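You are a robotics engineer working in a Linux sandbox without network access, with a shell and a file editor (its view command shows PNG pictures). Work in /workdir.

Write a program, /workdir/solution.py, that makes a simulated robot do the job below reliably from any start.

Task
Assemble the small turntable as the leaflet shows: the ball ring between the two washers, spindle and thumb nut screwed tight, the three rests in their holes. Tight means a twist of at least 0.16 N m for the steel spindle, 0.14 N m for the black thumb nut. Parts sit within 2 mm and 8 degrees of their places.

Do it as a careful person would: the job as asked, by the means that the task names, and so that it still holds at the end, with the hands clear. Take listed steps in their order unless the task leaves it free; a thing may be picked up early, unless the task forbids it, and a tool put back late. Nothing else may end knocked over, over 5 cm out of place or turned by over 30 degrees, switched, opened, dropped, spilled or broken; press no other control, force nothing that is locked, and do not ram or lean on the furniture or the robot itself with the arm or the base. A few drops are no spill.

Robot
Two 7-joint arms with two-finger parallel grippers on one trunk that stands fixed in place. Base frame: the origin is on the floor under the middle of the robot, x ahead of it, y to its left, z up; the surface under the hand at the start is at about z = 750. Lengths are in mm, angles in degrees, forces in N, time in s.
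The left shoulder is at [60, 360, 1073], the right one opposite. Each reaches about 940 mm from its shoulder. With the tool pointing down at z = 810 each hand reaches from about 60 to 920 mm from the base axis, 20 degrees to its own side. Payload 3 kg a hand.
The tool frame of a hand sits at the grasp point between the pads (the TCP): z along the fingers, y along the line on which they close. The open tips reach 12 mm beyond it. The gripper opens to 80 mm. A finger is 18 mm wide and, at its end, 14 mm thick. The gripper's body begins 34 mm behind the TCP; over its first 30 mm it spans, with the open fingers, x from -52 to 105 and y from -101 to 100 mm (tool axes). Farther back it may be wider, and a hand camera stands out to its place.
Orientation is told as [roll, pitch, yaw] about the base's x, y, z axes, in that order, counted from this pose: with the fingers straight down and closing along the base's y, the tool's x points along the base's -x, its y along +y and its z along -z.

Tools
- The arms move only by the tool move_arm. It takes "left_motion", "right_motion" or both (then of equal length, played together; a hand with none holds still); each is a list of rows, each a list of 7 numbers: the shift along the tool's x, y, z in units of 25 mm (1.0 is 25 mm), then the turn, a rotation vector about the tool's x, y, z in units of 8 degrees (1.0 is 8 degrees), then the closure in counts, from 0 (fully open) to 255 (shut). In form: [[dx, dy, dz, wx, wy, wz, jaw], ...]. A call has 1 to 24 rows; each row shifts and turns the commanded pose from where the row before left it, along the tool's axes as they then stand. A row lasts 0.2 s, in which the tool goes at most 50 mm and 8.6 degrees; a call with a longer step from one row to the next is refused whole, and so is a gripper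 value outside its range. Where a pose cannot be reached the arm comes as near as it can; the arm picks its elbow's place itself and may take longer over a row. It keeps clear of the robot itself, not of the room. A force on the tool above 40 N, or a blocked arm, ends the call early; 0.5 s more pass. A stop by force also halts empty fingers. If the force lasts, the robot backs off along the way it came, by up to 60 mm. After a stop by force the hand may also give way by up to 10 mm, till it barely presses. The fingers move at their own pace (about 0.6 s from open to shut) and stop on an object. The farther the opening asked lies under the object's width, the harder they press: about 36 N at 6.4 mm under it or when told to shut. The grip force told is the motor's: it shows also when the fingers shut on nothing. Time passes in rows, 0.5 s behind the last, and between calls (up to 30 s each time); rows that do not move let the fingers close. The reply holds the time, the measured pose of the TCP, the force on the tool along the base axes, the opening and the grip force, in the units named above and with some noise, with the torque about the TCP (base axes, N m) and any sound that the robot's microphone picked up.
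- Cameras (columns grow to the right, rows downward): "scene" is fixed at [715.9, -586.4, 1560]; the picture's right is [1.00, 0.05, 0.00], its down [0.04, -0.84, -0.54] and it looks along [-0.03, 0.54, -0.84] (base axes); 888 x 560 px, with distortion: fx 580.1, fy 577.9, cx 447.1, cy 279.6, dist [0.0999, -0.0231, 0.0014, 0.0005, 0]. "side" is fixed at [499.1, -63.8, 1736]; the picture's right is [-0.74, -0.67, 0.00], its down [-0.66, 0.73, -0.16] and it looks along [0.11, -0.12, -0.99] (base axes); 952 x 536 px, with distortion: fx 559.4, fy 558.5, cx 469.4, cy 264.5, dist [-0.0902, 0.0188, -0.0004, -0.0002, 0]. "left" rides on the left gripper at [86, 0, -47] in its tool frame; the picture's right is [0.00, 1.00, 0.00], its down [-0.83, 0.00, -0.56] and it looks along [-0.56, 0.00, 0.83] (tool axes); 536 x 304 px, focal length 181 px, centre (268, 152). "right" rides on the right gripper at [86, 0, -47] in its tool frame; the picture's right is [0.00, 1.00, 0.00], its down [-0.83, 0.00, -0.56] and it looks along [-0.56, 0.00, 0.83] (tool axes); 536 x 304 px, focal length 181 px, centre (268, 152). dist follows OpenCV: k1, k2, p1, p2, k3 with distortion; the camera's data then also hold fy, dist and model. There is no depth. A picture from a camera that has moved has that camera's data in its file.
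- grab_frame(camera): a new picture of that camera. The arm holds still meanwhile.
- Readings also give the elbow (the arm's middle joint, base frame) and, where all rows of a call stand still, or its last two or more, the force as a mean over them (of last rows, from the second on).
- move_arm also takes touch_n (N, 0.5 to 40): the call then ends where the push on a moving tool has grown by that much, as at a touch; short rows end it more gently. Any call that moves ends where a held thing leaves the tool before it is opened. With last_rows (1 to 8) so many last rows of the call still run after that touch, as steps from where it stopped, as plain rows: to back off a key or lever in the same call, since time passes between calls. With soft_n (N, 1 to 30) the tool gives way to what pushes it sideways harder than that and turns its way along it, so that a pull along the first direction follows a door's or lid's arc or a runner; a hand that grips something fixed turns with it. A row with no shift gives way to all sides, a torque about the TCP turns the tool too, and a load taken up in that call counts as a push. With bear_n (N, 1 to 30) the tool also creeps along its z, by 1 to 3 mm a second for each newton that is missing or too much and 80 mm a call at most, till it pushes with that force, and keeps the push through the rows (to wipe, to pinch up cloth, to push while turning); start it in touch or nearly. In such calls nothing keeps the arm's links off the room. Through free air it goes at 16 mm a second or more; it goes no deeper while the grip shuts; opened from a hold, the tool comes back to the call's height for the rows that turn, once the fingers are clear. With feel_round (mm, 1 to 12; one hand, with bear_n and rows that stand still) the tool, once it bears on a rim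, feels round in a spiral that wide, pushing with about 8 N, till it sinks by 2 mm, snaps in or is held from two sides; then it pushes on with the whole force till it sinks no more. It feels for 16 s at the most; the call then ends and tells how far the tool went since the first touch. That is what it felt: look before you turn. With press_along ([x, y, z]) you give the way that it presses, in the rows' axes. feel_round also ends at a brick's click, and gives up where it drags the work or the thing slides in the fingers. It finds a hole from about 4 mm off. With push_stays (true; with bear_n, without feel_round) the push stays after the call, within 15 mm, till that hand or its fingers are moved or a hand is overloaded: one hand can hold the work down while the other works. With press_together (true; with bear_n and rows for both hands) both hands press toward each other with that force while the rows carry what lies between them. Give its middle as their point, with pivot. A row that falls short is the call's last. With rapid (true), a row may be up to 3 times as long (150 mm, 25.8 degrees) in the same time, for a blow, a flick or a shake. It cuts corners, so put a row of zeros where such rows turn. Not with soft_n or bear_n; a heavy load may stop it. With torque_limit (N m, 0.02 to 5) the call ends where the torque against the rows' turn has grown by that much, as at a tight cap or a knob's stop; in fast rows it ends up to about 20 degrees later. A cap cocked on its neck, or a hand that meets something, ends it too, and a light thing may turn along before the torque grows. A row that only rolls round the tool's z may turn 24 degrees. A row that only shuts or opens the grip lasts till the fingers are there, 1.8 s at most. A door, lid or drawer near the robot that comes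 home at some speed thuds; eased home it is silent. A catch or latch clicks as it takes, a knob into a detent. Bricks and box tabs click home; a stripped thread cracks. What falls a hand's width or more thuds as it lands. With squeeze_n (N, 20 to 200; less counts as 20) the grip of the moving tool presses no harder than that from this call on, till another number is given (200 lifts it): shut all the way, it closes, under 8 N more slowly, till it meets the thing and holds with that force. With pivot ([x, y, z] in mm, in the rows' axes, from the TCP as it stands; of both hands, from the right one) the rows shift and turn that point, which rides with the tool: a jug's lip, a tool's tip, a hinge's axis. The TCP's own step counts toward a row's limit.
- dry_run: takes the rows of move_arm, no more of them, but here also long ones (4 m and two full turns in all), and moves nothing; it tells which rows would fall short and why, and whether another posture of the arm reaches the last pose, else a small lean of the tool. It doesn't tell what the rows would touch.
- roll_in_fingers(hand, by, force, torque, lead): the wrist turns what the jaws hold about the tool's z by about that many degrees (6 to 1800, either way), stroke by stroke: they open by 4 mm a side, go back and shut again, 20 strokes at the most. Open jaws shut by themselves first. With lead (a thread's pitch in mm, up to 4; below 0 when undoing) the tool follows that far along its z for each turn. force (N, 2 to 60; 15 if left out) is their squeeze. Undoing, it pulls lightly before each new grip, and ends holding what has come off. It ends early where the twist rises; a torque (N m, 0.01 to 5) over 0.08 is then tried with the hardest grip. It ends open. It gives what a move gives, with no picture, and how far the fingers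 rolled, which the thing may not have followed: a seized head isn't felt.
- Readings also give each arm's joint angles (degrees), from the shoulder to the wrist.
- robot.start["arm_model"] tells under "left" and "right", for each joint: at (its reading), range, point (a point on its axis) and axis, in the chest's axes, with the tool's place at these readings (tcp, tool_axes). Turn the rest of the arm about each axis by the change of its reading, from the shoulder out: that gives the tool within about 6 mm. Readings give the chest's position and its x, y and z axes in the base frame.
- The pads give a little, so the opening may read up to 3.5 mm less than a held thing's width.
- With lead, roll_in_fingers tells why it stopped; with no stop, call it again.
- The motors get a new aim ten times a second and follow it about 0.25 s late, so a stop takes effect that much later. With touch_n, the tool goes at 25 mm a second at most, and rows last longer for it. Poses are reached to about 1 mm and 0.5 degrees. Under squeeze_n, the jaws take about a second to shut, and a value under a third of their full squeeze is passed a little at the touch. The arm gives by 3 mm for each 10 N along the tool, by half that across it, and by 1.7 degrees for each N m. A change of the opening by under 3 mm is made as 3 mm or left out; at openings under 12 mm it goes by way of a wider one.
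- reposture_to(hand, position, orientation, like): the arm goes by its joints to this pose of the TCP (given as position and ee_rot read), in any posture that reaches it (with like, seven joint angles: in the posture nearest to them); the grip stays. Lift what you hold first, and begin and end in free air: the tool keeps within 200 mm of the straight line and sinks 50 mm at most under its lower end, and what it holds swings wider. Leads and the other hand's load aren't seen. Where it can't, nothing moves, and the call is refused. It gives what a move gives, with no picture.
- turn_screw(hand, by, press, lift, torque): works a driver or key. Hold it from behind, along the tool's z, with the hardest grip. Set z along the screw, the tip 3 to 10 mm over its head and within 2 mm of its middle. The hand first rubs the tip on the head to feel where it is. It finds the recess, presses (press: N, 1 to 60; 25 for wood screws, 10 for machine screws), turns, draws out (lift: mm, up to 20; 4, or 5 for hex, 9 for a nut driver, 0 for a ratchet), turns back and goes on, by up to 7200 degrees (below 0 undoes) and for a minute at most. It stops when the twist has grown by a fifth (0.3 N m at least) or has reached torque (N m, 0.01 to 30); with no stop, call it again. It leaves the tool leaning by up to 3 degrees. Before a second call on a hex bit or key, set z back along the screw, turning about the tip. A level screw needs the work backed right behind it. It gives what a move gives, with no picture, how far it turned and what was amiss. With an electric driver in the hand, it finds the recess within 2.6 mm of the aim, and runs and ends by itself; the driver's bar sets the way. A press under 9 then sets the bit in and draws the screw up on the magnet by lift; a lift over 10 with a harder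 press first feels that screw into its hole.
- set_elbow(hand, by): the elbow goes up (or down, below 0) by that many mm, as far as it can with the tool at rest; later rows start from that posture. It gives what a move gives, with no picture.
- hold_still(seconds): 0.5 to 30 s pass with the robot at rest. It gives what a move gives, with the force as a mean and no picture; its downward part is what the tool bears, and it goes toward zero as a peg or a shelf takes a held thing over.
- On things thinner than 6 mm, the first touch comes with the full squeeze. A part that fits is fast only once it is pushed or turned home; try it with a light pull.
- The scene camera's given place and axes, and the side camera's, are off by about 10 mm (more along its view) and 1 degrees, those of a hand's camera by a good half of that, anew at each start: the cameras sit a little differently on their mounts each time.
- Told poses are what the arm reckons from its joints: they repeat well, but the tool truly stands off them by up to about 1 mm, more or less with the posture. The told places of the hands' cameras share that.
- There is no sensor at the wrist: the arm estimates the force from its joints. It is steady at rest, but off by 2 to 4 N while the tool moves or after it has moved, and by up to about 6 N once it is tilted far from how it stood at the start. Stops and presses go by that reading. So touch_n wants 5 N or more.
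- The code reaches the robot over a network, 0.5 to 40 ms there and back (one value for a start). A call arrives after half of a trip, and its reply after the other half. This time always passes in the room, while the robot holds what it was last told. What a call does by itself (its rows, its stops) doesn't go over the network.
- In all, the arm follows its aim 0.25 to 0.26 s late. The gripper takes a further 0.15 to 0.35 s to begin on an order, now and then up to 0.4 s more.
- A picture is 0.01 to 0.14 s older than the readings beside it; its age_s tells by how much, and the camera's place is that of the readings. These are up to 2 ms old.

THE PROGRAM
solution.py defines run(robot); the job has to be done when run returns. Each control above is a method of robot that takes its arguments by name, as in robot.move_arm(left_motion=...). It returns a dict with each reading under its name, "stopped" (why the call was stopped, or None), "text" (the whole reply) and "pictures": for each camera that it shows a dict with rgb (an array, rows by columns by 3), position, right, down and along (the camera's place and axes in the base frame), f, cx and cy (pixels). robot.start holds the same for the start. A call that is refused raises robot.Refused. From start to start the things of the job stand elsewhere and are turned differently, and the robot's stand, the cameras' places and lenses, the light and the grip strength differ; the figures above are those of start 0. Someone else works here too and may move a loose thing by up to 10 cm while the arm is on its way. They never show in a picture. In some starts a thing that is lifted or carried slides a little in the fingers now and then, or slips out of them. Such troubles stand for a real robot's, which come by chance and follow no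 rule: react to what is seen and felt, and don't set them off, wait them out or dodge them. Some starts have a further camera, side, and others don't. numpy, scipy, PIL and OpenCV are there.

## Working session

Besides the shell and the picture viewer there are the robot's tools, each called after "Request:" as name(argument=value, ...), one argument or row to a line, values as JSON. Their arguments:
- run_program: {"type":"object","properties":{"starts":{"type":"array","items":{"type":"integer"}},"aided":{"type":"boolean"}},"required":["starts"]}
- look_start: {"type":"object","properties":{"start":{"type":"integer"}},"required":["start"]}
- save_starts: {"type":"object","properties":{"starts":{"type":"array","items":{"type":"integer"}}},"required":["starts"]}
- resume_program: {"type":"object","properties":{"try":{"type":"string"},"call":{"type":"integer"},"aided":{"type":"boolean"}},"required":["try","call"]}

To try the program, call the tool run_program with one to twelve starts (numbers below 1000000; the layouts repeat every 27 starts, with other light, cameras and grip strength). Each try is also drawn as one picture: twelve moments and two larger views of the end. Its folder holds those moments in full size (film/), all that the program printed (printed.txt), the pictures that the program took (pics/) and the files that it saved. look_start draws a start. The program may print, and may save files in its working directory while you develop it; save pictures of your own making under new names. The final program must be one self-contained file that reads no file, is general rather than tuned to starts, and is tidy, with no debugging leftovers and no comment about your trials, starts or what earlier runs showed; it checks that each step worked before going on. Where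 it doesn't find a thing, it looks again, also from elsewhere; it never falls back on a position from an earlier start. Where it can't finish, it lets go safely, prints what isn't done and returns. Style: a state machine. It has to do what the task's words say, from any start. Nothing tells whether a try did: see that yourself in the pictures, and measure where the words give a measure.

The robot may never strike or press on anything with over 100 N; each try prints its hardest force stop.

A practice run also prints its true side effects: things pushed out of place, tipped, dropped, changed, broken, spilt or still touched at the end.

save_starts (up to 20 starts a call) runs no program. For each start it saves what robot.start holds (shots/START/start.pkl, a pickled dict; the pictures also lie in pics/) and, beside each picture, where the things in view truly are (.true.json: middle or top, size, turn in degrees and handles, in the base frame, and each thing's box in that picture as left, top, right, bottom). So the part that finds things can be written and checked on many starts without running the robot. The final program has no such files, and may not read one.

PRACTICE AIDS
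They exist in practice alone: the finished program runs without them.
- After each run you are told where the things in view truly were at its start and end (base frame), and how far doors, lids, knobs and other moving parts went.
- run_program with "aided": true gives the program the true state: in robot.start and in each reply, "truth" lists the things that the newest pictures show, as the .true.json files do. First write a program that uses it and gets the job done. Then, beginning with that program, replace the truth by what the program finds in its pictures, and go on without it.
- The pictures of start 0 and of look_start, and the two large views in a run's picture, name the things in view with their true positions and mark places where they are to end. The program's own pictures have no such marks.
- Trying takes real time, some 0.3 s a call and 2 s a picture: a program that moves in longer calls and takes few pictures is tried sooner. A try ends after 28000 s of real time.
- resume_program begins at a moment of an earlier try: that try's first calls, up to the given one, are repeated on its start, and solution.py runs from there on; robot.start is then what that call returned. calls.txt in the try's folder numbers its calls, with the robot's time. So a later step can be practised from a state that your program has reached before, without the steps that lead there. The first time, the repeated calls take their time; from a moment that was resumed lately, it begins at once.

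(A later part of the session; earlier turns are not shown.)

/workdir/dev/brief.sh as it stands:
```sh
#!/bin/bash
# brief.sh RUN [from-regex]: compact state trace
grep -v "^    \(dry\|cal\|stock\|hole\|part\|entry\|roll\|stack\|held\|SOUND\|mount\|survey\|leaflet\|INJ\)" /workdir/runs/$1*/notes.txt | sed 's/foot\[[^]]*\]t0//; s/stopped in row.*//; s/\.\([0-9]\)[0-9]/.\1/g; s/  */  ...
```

Request:
run_program(
  starts=[3019,3020,3021,3022,3023,3024,3025,3026,3027],
  aided=true,
)

```text
start 3019: the program ran to its end; ended at 2688 s after 946 calls; force stops 0; side effects: bw washer on the floor; picture: runs/062_start3019/film.png
truly, at the start (base frame, mm): iron turntable foot middle [682.0, 112.0, 767.0], turned 167.0 degrees; steel washer middle [646.0, -113.0, 776.0], turned -50.0 degrees; brass ball ring middle [751.0, -26.0, 777.0], turned -50.0 degrees; steel washer middle [699.0, -69.0, 776.0], turned -50.0 degrees; turntable head middle [450.0, 160.0, 761.0], turned -20.0 degrees; red pot rest middle [754.0, -120.0, 777.0], turned -50.0 degrees; red pot rest middle [718.0, -149.0, 777.0], turned -50.0 degrees; red pot rest middle [683.0, -179.0, 777.0], turned -50.0 degrees; steel spindle middle [806.0, -76.0, 791.0], turned 130.0 degrees; black thumb nut middle [624.0, -15.0, 755.0], turned -144.0 degrees; small turntable leaflet middle [800.0, 337.0, 883.0], turned -50.0 degrees; parts holder middle [723.0, -99.0, 763.0], turned -50.0 degrees
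truly, at the end (base frame, mm): iron turntable foot middle [680.0, 112.0, 767.0], turned 167.0 degrees; steel washer middle [-2566.0, -1584.0, 20.0], turned -157.0 degrees; brass ball ring middle [710.0, 194.0, 769.0], turned 70.0 degrees; steel washer middle [753.0, 201.0, 752.0], turned -177.0 degrees; turntable head middle [450.0, 160.0, 761.0], turned -20.0 degrees; red pot rest middle [754.0, -120.0, 777.0], turned -50.0 degrees; red pot rest middle [718.0, -149.0, 777.0], turned -50.0 degrees; red pot rest middle [683.0, -179.0, 777.0], turned -50.0 degrees; steel spindle middle [680.0, 112.0, 809.0], turned -180.0 degrees; black thumb nut middle [624.0, -15.0, 755.0], turned -144.0 degrees
The spindle has slipped out of the fingers.
The spindle is tight: the twist rose to 0.28 N m.
The washer has slipped out of the fingers.
The ring has slipped out of the fingers.
The washer has slipped out of the fingers.
Not finished: PLAN was tried 10 times. Still to fit: washer, head, nut, rest, rest, rest.

start 3020: the program ran to its end; ended at 1939 s after 687 calls; force stops 0; side effects: bw rest on the floor; picture: runs/062_start3020/film.png
truly, at the start (base frame, mm): iron turntable foot middle [631.0, 97.0, 767.0], turned 3.0 degrees; steel washer middle [700.0, -152.0, 776.0], turned -24.0 degrees; brass ball ring middle [754.0, -28.0, 777.0], turned -24.0 degrees; steel washer middle [727.0, -90.0, 776.0], turned -24.0 degrees; turntable head middle [502.0, 267.0, 761.0], turned 168.0 degrees; red pot rest middle [799.0, -110.0, 777.0], turned -24.0 degrees; red pot rest middle [781.0, -153.0, 777.0], turned -24.0 degrees; red pot rest middle [762.0, -195.0, 777.0], turned -24.0 degrees; steel spindle middle [826.0, -48.0, 791.0], turned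 156.0 degrees; black thumb nut middle [410.0, 69.0, 755.0], turned -151.0 degrees; parts holder middle [762.0, -105.0, 763.0], turned -24.0 degrees; small turntable leaflet middle [840.0, 264.0, 883.0], turned -50.0 degrees
truly, at the end (base frame, mm): iron turntable foot middle [628.0, 98.0, 767.0], turned 2.0 degrees; steel washer middle [629.0, 97.0, 798.0], turned -73.0 degrees; brass ball ring middle [628.0, 98.0, 803.0], turned -10.0 degrees; steel washer middle [628.0, 97.0, 808.0], turned -75.0 degrees; turntable head middle [628.0, 97.0, 821.0], turned 89.0 degrees; red pot rest middle [-12.0, 320.0, 8.0], turned -36.0 degrees; red pot rest middle [754.0, 14.0, 774.0], turned -118.0 degrees; red pot rest middle [654.0, 140.0, 830.0], turned 7.0 degrees; steel spindle middle [628.0, 98.0, 809.0], turned -88.0 degrees; black thumb nut middle [628.0, 98.0, 840.0], turned 147.0 degrees
The spindle has slipped out of the fingers.
The spindle is tight: the twist rose to 0.28 N m.
The washer has slipped out of the fingers.
The ring has slipped out of the fingers.
The washer has slipped out of the fingers.
The head has slipped out of the fingers.
The nut has slipped out of the fingers.
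The nut is tight: the twist rose to 0.26 N m.
The rest has slipped out of the fingers.
The rest has slipped out of the fingers.
Not finished: the rest is nowhere to be seen. Still to fit: rest, rest.

start 3021: the program ran to its end; ended at 1760 s after 679 calls; force stops 0; side effects: none; picture: runs/062_start3021/film.png
truly, at the start (base frame, mm): iron turntable foot middle [648.0, -40.0, 767.0], turned -104.0 degrees; steel washer middle [699.0, -220.0, 776.0], turned -42.0 degrees; brass ball ring middle [790.0, -119.0, 777.0], turned -42.0 degrees; steel washer middle [745.0, -170.0, 776.0], turned -42.0 degrees; turntable head middle [507.0, 111.0, 761.0], turned 92.0 degrees; red pot rest middle [806.0, -212.0, 777.0], turned -42.0 degrees; red pot rest middle [775.0, -246.0, 777.0], turned -42.0 degrees; red pot rest middle [744.0, -280.0, 777.0], turned -42.0 degrees; steel spindle middle [852.0, -162.0, 791.0], turned 138.0 degrees; black thumb nut middle [548.0, -120.0, 755.0], turned -139.0 degrees; small turntable leaflet middle [855.0, 158.0, 883.0], turned -39.0 degrees
truly, at the end (base frame, mm): iron turntable foot middle [604.0, 35.0, 767.0], turned -104.0 degrees; steel washer middle [605.0, 35.0, 808.0], turned -15.0 degrees; brass ball ring middle [604.0, 35.0, 803.0], turned -26.0 degrees; steel washer middle [605.0, 36.0, 798.0], turned -14.0 degrees; turntable head middle [604.0, 36.0, 821.0], turned 134.0 degrees; red pot rest middle [652.0, 23.0, 830.0], turned -35.0 degrees; red pot rest middle [569.0, 1.0, 830.0], turned -55.0 degrees; red pot rest middle [592.0, 84.0, 830.0], turned 18.0 degrees; steel spindle middle [604.0, 35.0, 809.0], turned -114.0 degrees; black thumb nut middle [604.0, 35.0, 840.0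], turned -149.0 degrees; door middle [511.0, 935.0, 999.0], turned to 0.0 degrees (shut 0.0, open 100.0); door lever middle [715.0, 731.0, 1021.0], turned to -0.0 degrees (shut 0.0, open 40.0)
truly, parts that move: door turns from 0 (shut) to 100 (open) degrees: 0 at the start, 0 to 0 on the way, 0 at the end; door lever turns from 0 (shut) to 40 (open) degrees: -0 at the start, -0 to -0 on the way, -0 at the end
The spindle has slipped out of the fingers.
The spindle is tight: the twist rose to 0.28 N m.
The washer has slipped out of the fingers.
The washer has slipped out of the fingers.
The ring has slipped out of the fingers.
The washer has slipped out of the fingers.
The head has slipped out of the fingers.
The nut has slipped out of the fingers.
The nut is tight: the twist rose to 0.26 N m.
The rest has slipped out of the fingers.
The rest has slipped out of the fingers.
The rest has slipped out of the fingers.
The turntable is assembled.

start 3022: the program ran to its end; ended at 1656 s after 616 calls; force stops 0; side effects: bw rest on the floor; picture: runs/062_start3022/film.png
truly, at the start (base frame, mm): iron turntable foot middle [589.0, -78.0, 767.0], turned 75.0 degrees; steel washer middle [621.0, -268.0, 776.0], turned -54.0 degrees; brass ball ring middle [731.0, -188.0, 777.0], turned -54.0 degrees; steel washer middle [676.0, -228.0, 776.0], turned -54.0 degrees; turntable head middle [461.0, 91.0, 761.0], turned -113.0 degrees; red pot rest middle [728.0, -282.0, 777.0], turned -54.0 degrees; red pot rest middle [691.0, -309.0, 777.0], turned -54.0 degrees; red pot rest middle [653.0, -336.0, 777.0], turned -54.0 degrees; steel spindle middle [783.0, -242.0, 791.0], turned 126.0 degrees; black thumb nut middle [484.0, -190.0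, 755.0], turned 106.0 degrees; small turntable leaflet middle [880.0, 27.0, 883.0], turned -59.0 degrees; parts holder middle [699.0, -259.0, 763.0], turned -54.0 degrees
truly, at the end (base frame, mm): iron turntable foot middle [589.0, -78.0, 767.0], turned 74.0 degrees; steel washer middle [589.0, -78.0, 808.0], turned -115.0 degrees; brass ball ring middle [588.0, -78.0, 803.0], turned -42.0 degrees; steel washer middle [589.0, -78.0, 798.0], turned -133.0 degrees; turntable head middle [588.0, -79.0, 821.0], turned 156.0 degrees; red pot rest middle [727.0, -282.0, 777.0], turned -54.0 degrees; red pot rest middle [690.0, -309.0, 777.0], turned -54.0 degrees; red pot rest middle [-306.0, -1060.0, 20.0], turned -45.0 degrees; steel spindle middle [589.0, -78.0, 809.0], turned -129.0 degrees; black thumb nut middle [589.0, -78.0, 840.0], turned 70.0 degrees; door middle [475.0, 899.0, 999.0], turned to 0.0 degrees (shut 0.0, open 100.0)
truly, parts that move: door turns from 0 (shut) to 100 (open) degrees: 0 at the start, 0 to 0 on the way, 0 at the end
The spindle has slipped out of the fingers.
The spindle is tight: the twist rose to 0.28 N m.
The washer has slipped out of the fingers.
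The ring has slipped out of the fingers.
The washer has slipped out of the fingers.
The head has slipped out of the fingers.
The nut has slipped out of the fingers.
The nut is tight: the twist rose to 0.26 N m.
The rest has slipped out of the fingers.
The rest has slipped out of the fingers.
Not finished: the rest is nowhere to be seen. Still to fit: rest, rest, rest.

start 3023: the program ran to its end; ended at 1389 s after 523 calls; force stops 0; side effects: none; picture: runs/062_start3023/film.png
truly, at the start (base frame, mm): iron turntable foot middle [633.0, -86.0, 767.0], turned -52.0 degrees; steel washer middle [687.0, -235.0, 776.0], turned -70.0 degrees; brass ball ring middle [815.0, -189.0, 777.0], turned -70.0 degrees; steel washer middle [751.0, -212.0, 776.0], turned -70.0 degrees; turntable head middle [528.0, 110.0, 761.0], turned -116.0 degrees; red pot rest middle [786.0, -279.0, 777.0], turned -70.0 degrees; red pot rest middle [742.0, -294.0, 777.0], turned -70.0 degrees; red pot rest middle [699.0, -310.0, 777.0], turned -70.0 degrees; steel spindle middle [850.0, -256.0, 791.0], turned 110.0 degrees; black thumb nut middle [454.0, -100.0, 755.0], turned -47.0 degrees; small turntable leaflet middle [793.0, 168.0, 883.0], turned -49.0 degrees; parts holder middle [764.0, -248.0, 763.0], turned -70.0 degrees
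truly, at the end (base frame, mm): iron turntable foot middle [632.0, -86.0, 767.0], turned -53.0 degrees; steel washer middle [632.0, -86.0, 798.0], turned -125.0 degrees; brass ball ring middle [632.0, -86.0, 803.0], turned -54.0 degrees; steel washer middle [632.0, -86.0, 808.0], turned -42.0 degrees; turntable head middle [632.0, -86.0, 821.0], turned -30.0 degrees; red pot rest middle [657.0, -43.0, 830.0], turned -52.0 degrees; red pot rest middle [658.0, -129.0, 830.0], turned -108.0 degrees; red pot rest middle [582.0, -86.0, 830.0], turned -33.0 degrees; steel spindle middle [632.0, -86.0, 809.0], turned 37.0 degrees; black thumb nut middle [632.0, -86.0, 840.0], turned -63.0 degrees; door middle [511.0, 935.0, 999.0], turned to 0.0 degrees (shut 0.0, open 100.0)
truly, parts that move: door turns from 0 (shut) to 100 (open) degrees: 0 at the start, 0 to 0 on the way, 0 at the end
The spindle has slipped out of the fingers.
The spindle is tight: the twist rose to 0.28 N m.
The washer has slipped out of the fingers.
The ring has slipped out of the fingers.
The washer has slipped out of the fingers.
The head has slipped out of the fingers.
The head has slipped out of the fingers.
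The nut has slipped out of the fingers.
The nut is tight: the twist rose to 0.26 N m.
The rest has slipped out of the fingers.
The rest has slipped out of the fingers.
The rest has slipped out of the fingers.
The turntable is assembled.

start 3024: the program ran to its end; ended at 1231 s after 493 calls; force stops 0; side effects: none; picture: runs/062_start3024/film.png
truly, at the start (base frame, mm): iron turntable foot middle [649.0, -69.0, 767.0], turned -65.0 degrees; steel washer middle [711.0, -266.0, 776.0], turned -32.0 degrees; brass ball ring middle [784.0, -151.0, 777.0], turned -32.0 degrees; steel washer middle [748.0, -209.0, 776.0], turned -32.0 degrees; turntable head middle [499.0, 68.0, 761.0], turned -60.0 degrees; red pot rest middle [816.0, -240.0, 777.0], turned -32.0 degrees; red pot rest middle [791.0, -279.0, 777.0], turned -32.0 degrees; red pot rest middle [766.0, -318.0, 777.0], turned -32.0 degrees; steel spindle middle [852.0, -183.0, 791.0], turned 148.0 degrees; black thumb nut middle [475.0, -189.0, 755.0], turned -68.0 degrees; small turntable leaflet middle [850.0, 74.0, 883.0], turned -39.0 degrees; parts holder middle [780.0, -229.0, 763.0], turned -32.0 degrees
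truly, at the end (base frame, mm): iron turntable foot middle [648.0, -69.0, 767.0], turned -66.0 degrees; steel washer middle [648.0, -69.0, 808.0], turned 61.0 degrees; brass ball ring middle [648.0, -69.0, 803.0], turned -11.0 degrees; steel washer middle [648.0, -69.0, 798.0], turned -165.0 degrees; turntable head middle [648.0, -69.0, 821.0], turned -78.0 degrees; red pot rest middle [697.0, -59.0, 830.0], turned -5.0 degrees; red pot rest middle [791.0, -279.0, 777.0], turned -32.0 degrees; red pot rest middle [766.0, -318.0, 777.0], turned -32.0 degrees; steel spindle middle [648.0, -69.0, 809.0], turned -97.0 degrees; black thumb nut middle [648.0, -69.0, 840.0], turned -93.0 degrees; door middle [475.0, 899.0, 999.0], turned to 0.0 degrees (shut 0.0, open 100.0); door lever middle [679.0, 695.0, 1021.0], turned to -0.0 degrees (shut 0.0, open 40.0)
truly, parts that move: door lever turns from 0 (shut) to 40 (open) degrees: -0 at the start, -0 to -0 on the way, -0 at the end; door turns from 0 (shut) to 100 (open) degrees: 0 at the start, 0 to 0 on the way, 0 at the end
The spindle has slipped out of the fingers.
The spindle is tight: the twist rose to 0.28 N m.
The washer has slipped out of the fingers.
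The ring has slipped out of the fingers.
The washer has slipped out of the fingers.
The head has slipped out of the fingers.
The nut has slipped out of the fingers.
The nut is tight: the twist rose to 0.26 N m.
The rest has slipped out of the fingers.
Not finished: INSPECT was tried 10 times. Still to fit: rest, rest, rest.

start 3025: the program ran to its end; ended at 1728 s after 632 calls; force stops 0; side effects: none; picture: runs/062_start3025/film.png
truly, at the start (base frame, mm): iron turntable foot middle [655.0, -88.0, 767.0], turned -42.0 degrees; steel washer middle [649.0, -271.0, 776.0], turned -49.0 degrees; brass ball ring middle [751.0, -181.0, 777.0], turned -49.0 degrees; steel washer middle [700.0, -226.0, 776.0], turned -49.0 degrees; turntable head middle [497.0, 9.0, 761.0], turned 136.0 degrees; red pot rest middle [756.0, -275.0, 777.0], turned -49.0 degrees; red pot rest middle [722.0, -305.0, 777.0], turned -49.0 degrees; red pot rest middle [687.0, -336.0, 777.0], turned -49.0 degrees; steel spindle middle [807.0, -230.0, 791.0], turned 131.0 degrees; black thumb nut middle [451.0, -173.0, 755.0], turned 111.0 degrees; small turntable leaflet middle [738.0, 155.0, 883.0], turned -49.0 degrees; parts holder middle [725.0, -254.0, 763.0], turned -49.0 degrees
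truly, at the end (base frame, mm): iron turntable foot middle [634.0, -7.0, 767.0], turned -45.0 degrees; steel washer middle [634.0, -7.0, 808.0], turned -19.0 degrees; brass ball ring middle [634.0, -7.0, 803.0], turned -35.0 degrees; steel washer middle [634.0, -7.0, 798.0], turned -5.0 degrees; turntable head middle [634.0, -6.0, 821.0], turned 120.0 degrees; red pot rest middle [634.0, 44.0, 830.0], turned -1.0 degrees; red pot rest middle [591.0, -32.0, 830.0], turned 146.0 degrees; red pot rest middle [677.0, -31.0, 830.0], turned -175.0 degrees; steel spindle middle [634.0, -7.0, 809.0], turned -125.0 degrees; black thumb nut middle [634.0, -7.0, 840.0], turned 87.0 degrees; door middle [475.0, 899.0, 999.0], turned to 0.0 degrees (shut 0.0, open 100.0)
truly, parts that move: door turns from 0 (shut) to 100 (open) degrees: 0 at the start, 0 to 0 on the way, 0 at the end
The spindle has slipped out of the fingers.
The spindle is tight: the twist rose to 0.28 N m.
The washer has slipped out of the fingers.
The ring has slipped out of the fingers.
The washer has slipped out of the fingers.
The head has slipped out of the fingers.
The nut has slipped out of the fingers.
The nut is tight: the twist rose to 0.26 N m.
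The rest has slipped out of the fingers.
INSPECT was cut short: the right hand did not get to [683. -40. 922.]
The rest has slipped out of the fingers.
The rest has slipped out of the fingers.
The turntable is assembled.

start 3026: the program ran to its end; ended at 1837 s after 790 calls; force stops 0; side effects: none; picture: runs/062_start3026/film.png
truly, at the start (base frame, mm): iron turntable foot middle [629.0, 142.0, 767.0], turned -44.0 degrees; steel washer middle [715.0, -89.0, 776.0], turned -20.0 degrees; brass ball ring middle [762.0, 39.0, 777.0], turned -20.0 degrees; steel washer middle [738.0, -25.0, 776.0], turned -20.0 degrees; turntable head middle [525.0, 294.0, 761.0], turned -123.0 degrees; red pot rest middle [811.0, -41.0, 777.0], turned -20.0 degrees; red pot rest middle [795.0, -85.0, 777.0], turned -20.0 degrees; red pot rest middle [779.0, -128.0, 777.0], turned -20.0 degrees; steel spindle middle [835.0, 22.0, 791.0], turned 160.0 degrees; black thumb nut middle [540.0, 60.0, 755.0], turned -3.0 degrees; parts holder middle [774.0, -38.0, 763.0], turned -20.0 degrees
truly, at the end (base frame, mm): iron turntable foot middle [584.0, 217.0, 767.0], turned -54.0 degrees; steel washer middle [584.0, 217.0, 808.0], turned 39.0 degrees; brass ball ring middle [584.0, 217.0, 803.0], turned -105.0 degrees; steel washer middle [584.0, 217.0, 798.0], turned -9.0 degrees; turntable head middle [584.0, 217.0, 821.0], turned -136.0 degrees; red pot rest middle [598.0, 265.0, 830.0], turned 28.0 degrees; red pot rest middle [536.0, 205.0, 830.0], turned -143.0 degrees; red pot rest middle [619.0, 182.0, 830.0], turned -99.0 degrees; steel spindle middle [584.0, 217.0, 809.0], turned -141.0 degrees; black thumb nut middle [584.0, 217.0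, 840.0], turned -6.0 degrees
The spindle has slipped out of the fingers.
The spindle has slipped out of the fingers.
The spindle has slipped out of the fingers.
The spindle is tight: the twist rose to 0.28 N m.
The washer has slipped out of the fingers.
The ring has slipped out of the fingers.
The washer has slipped out of the fingers.
The head has slipped out of the fingers.
The nut has slipped out of the fingers.
The nut is tight: the twist rose to 0.26 N m.
The rest has slipped out of the fingers.
The rest has slipped out of the fingers.
The rest has slipped out of the fingers.
The turntable is assembled.

start 3027: the program ran to its end; ended at 1878 s after 773 calls; force stops 0; side effects: bw rest on the floor; picture: runs/062_start3027/film.png
truly, at the start (base frame, mm): iron turntable foot middle [535.0, 29.0, 767.0], turned -20.0 degrees; steel washer middle [659.0, -72.0, 776.0], turned -80.0 degrees; brass ball ring middle [793.0, -48.0, 777.0], turned -80.0 degrees; steel washer middle [726.0, -60.0, 776.0], turned -80.0 degrees; turntable head middle [586.0, 228.0, 761.0], turned -42.0 degrees; red pot rest middle [749.0, -131.0, 777.0], turned -80.0 degrees; red pot rest middle [703.0, -139.0, 777.0], turned -80.0 degrees; red pot rest middle [658.0, -147.0, 777.0], turned -80.0 degrees; steel spindle middle [816.0, -119.0, 791.0], turned 100.0 degrees; black thumb nut middle [408.0, 69.0, 755.0], turned 58.0 degrees; parts holder middle [732.0, -97.0, 763.0], turned -80.0 degrees; small turntable leaflet middle [846.0, 301.0, 883.0], turned -46.0 degrees
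truly, at the end (base frame, mm): iron turntable foot middle [533.0, 28.0, 767.0], turned -21.0 degrees; steel washer middle [533.0, 28.0, 798.0], turned -173.0 degrees; brass ball ring middle [533.0, 29.0, 803.0], turned 24.0 degrees; steel washer middle [533.0, 29.0, 808.0], turned -85.0 degrees; turntable head middle [533.0, 29.0, 821.0], turned -77.0 degrees; red pot rest middle [581.0, 40.0, 830.0], turned -71.0 degrees; red pot rest middle [519.0, -19.0, 830.0], turned 19.0 degrees; red pot rest middle [767.0, -325.0, 8.0], turned 92.0 degrees; steel spindle middle [533.0, 28.0, 809.0], turned -143.0 degrees; black thumb nut middle [533.0, 28.0, 840.0], turned 29.0 degrees
The spindle has slipped out of the fingers.
The spindle is tight: the twist rose to 0.28 N m.
The washer has slipped out of the fingers.
The ring has slipped out of the fingers.
The washer has slipped out of the fingers.
The head has slipped out of the fingers.
The nut has slipped out of the fingers.
The nut is tight: the twist rose to 0.26 N m.
The rest has slipped out of the fingers.
The rest has slipped out of the fingers.
The rest has slipped out of the fingers.
Not finished: the rest is nowhere to be seen. Still to fit: rest.
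```

```bash
cd /workdir; grep -n "" runs/062_start3024/notes.txt | awk '/ 6 rest/{p=1} p' | grep -v "dry\|hunt\|truth\|APPROACH\|stray\|INJ" | sed 's/rest\[79.*//; s/foot\[[^]]*\]t0//; s/  */ /g; s/^[0-9]*://' | cut -c1-110 | head -48; echo; W=100 dev/brief.sh 062_start3019 | awk '/ 3 washer/{p=1} p' | grep "found\|grasp\|SET_DOWN\|DROPPED" | head -12
```

```text
#344 t924 6 rest PLAN rest[816, -240, 777]t0 
 plan 21.65 ([ 813.74 -238.89 782. ] 15.00 0) (right (16 32.00 25) 0)
 part [ 4.84 -0.51 0. ] 0.79 0.97
#348 t939 6 rest GRASP rest[816, -240, 777]t0 
 grasp [ 0.02 -0.2 -0.9 ] 15.30 27.80
#353 t946 6 rest ALIGN 
 goal 10.42 ([697.69 -57.5 834.1 ] 30.00 0.10) 0
 SOUND heard: thud
#355 t951 6 rest RECOVER 
 DROPPED [ 743.6 -126.4 899.1] None
#356 t952 6 rest HUNT 
 found [ 780.56 -188.19 787.52] [-0. -0. 1.]
#369 t994 6 rest PLAN rest[780, -188, 786]t0 
 plan 14.82 ([ 780.56 -188.19 798.52] 7.33 0) (right (16 32.00 31) 0)
#374 t1039 6 rest GRASP rest[780, -188, 786]t0 
 grasp [ 0.44 0.59 -0.52] 15.10 27.80
#379 t1046 6 rest ALIGN 
 goal 1.89 ([698.16 -57.23 840.47] 30.00 -0.10) 0
 held [ 0. -0. 0.51] swing 0 0.61 (1.72 1.20 1.09 0.94 0.72 0.79 0.59 0.93 0.44)
 stack [ 1.46 -0.13 0. ] 0.40 0.26
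 stack [ 0.02 -1.07 2. ] 0.93 0.94
 holes 0 2.69 0.48
 hole 1 [-0.24 0.92 0. ] 0.94
 hole 2 [ 0.01 -0.39 0. ] 0.53
 hole 0 [0.97 0.99 0. ] 1.00
#383 t1052 6 rest SEAT rest[697, -58, 873]t0 
 entry [-0.04 0.13 2.93]
 seat True [-0.06 0.26 1.13] (-3.50 0.40 8.90) None
#390 t1063 6 rest INSPECT rest[698, -58, 830]t0 
 stack [ 0.03 -0.2 0. ] 0.45 0.27
 stack [-0.69 0.12 2. ] 0.91 0.90
 holes 0 2.50 0.48
 hole 1 [-0.01 0.79 0. ] 0.88
 hole 2 [ 0.19 -0.17 0. ] 0.67
 inspect [-0.14 0.18 2.84] 0.50 1.00
#393 t1065 6 rest PRESS 
 press 0.90 0.00 [ 0.14 -0.05 0.9 ] stopped in row 4 (ri
#400 t1077 6 rest INSPECT rest[698, -58, 830]t0 
 stack [-0.77 0.37 0. ] 0.39 0.22
 stack [ 0.02 -0.12 2. ] 0.89 0.88
 holes 0 2.46 0.48
 hole 1 [-1.2 1.37 0. ] 1.00
 hole 2 [-0.44 0.08 0. ] 0.82
 inspect [-0.04 0.03 3.37] 0.63 0.96
#404 t1084 6 rest PRESS 
 press 0.30 0.00 [1.51 0.25 0.3 ] None
#410 t1095 6 rest INSPECT rest[697, -58, 830]t0 
 stack [-1.3 0.15 0. ] 0.63 0.51

 grasp [-0. 0.2 -0.8 ] 38.1 36.7
 DROPPED [681.2 112.1 885.1] None
 found [713.5 105.4 775.7] [ 0.4 -0.4 0.7]
 found [679.0 126.1 796.1] [ 0.1 -0.6 0.7]
 grasp [ 0.3 -0.3 0.4] 38.1 36.2
 found [715.7 159.2 766.7] [0.3 0.3 0.8]
 grasp [1.1 1.2 1.8] 38.1 36.3
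 found [730.8 181.6 753.4] [-0. 0. 1.]
 grasp [ 0.0 -0.5 0.2] 37.7 35.8
 found [625.8 131.4 748. ] [ 0.5 -0.1 0.8]
 found [679.3 177.9 752.9] [ 0.0 -0.6 0.7]
 grasp [ 0.1 -0.1 0.4 ] 0.0 27.2
```

```bash
cd /workdir; wc -l src/*.py; grep -n "see_stack\|def inspect\|def gauge\|def press" -n src/*.py
```

```text
   50 src/a_head.py
  144 src/b_shapes.py
  315 src/c_vision.py
  194 src/d_search.py
  254 src/e_hand.py
  223 src/f_bench.py
  253 src/g_plan.py
  596 src/h_job.py
 2029 total
src/c_vision.py:277:def gauge(shape, view, place):
src/f_bench.py:193:    def see_stack(self, view, extra=0):
src/h_job.py:341:        if part.kind != "head" and not bench.see_stack(view):
src/h_job.py:423:    def press(self):
src/h_job.py:444:    def inspect(self):
src/h_job.py:449:        if not bench.see_stack(view, extra=1):
src/h_job.py:561:        if not bench.see_stack(view):
```

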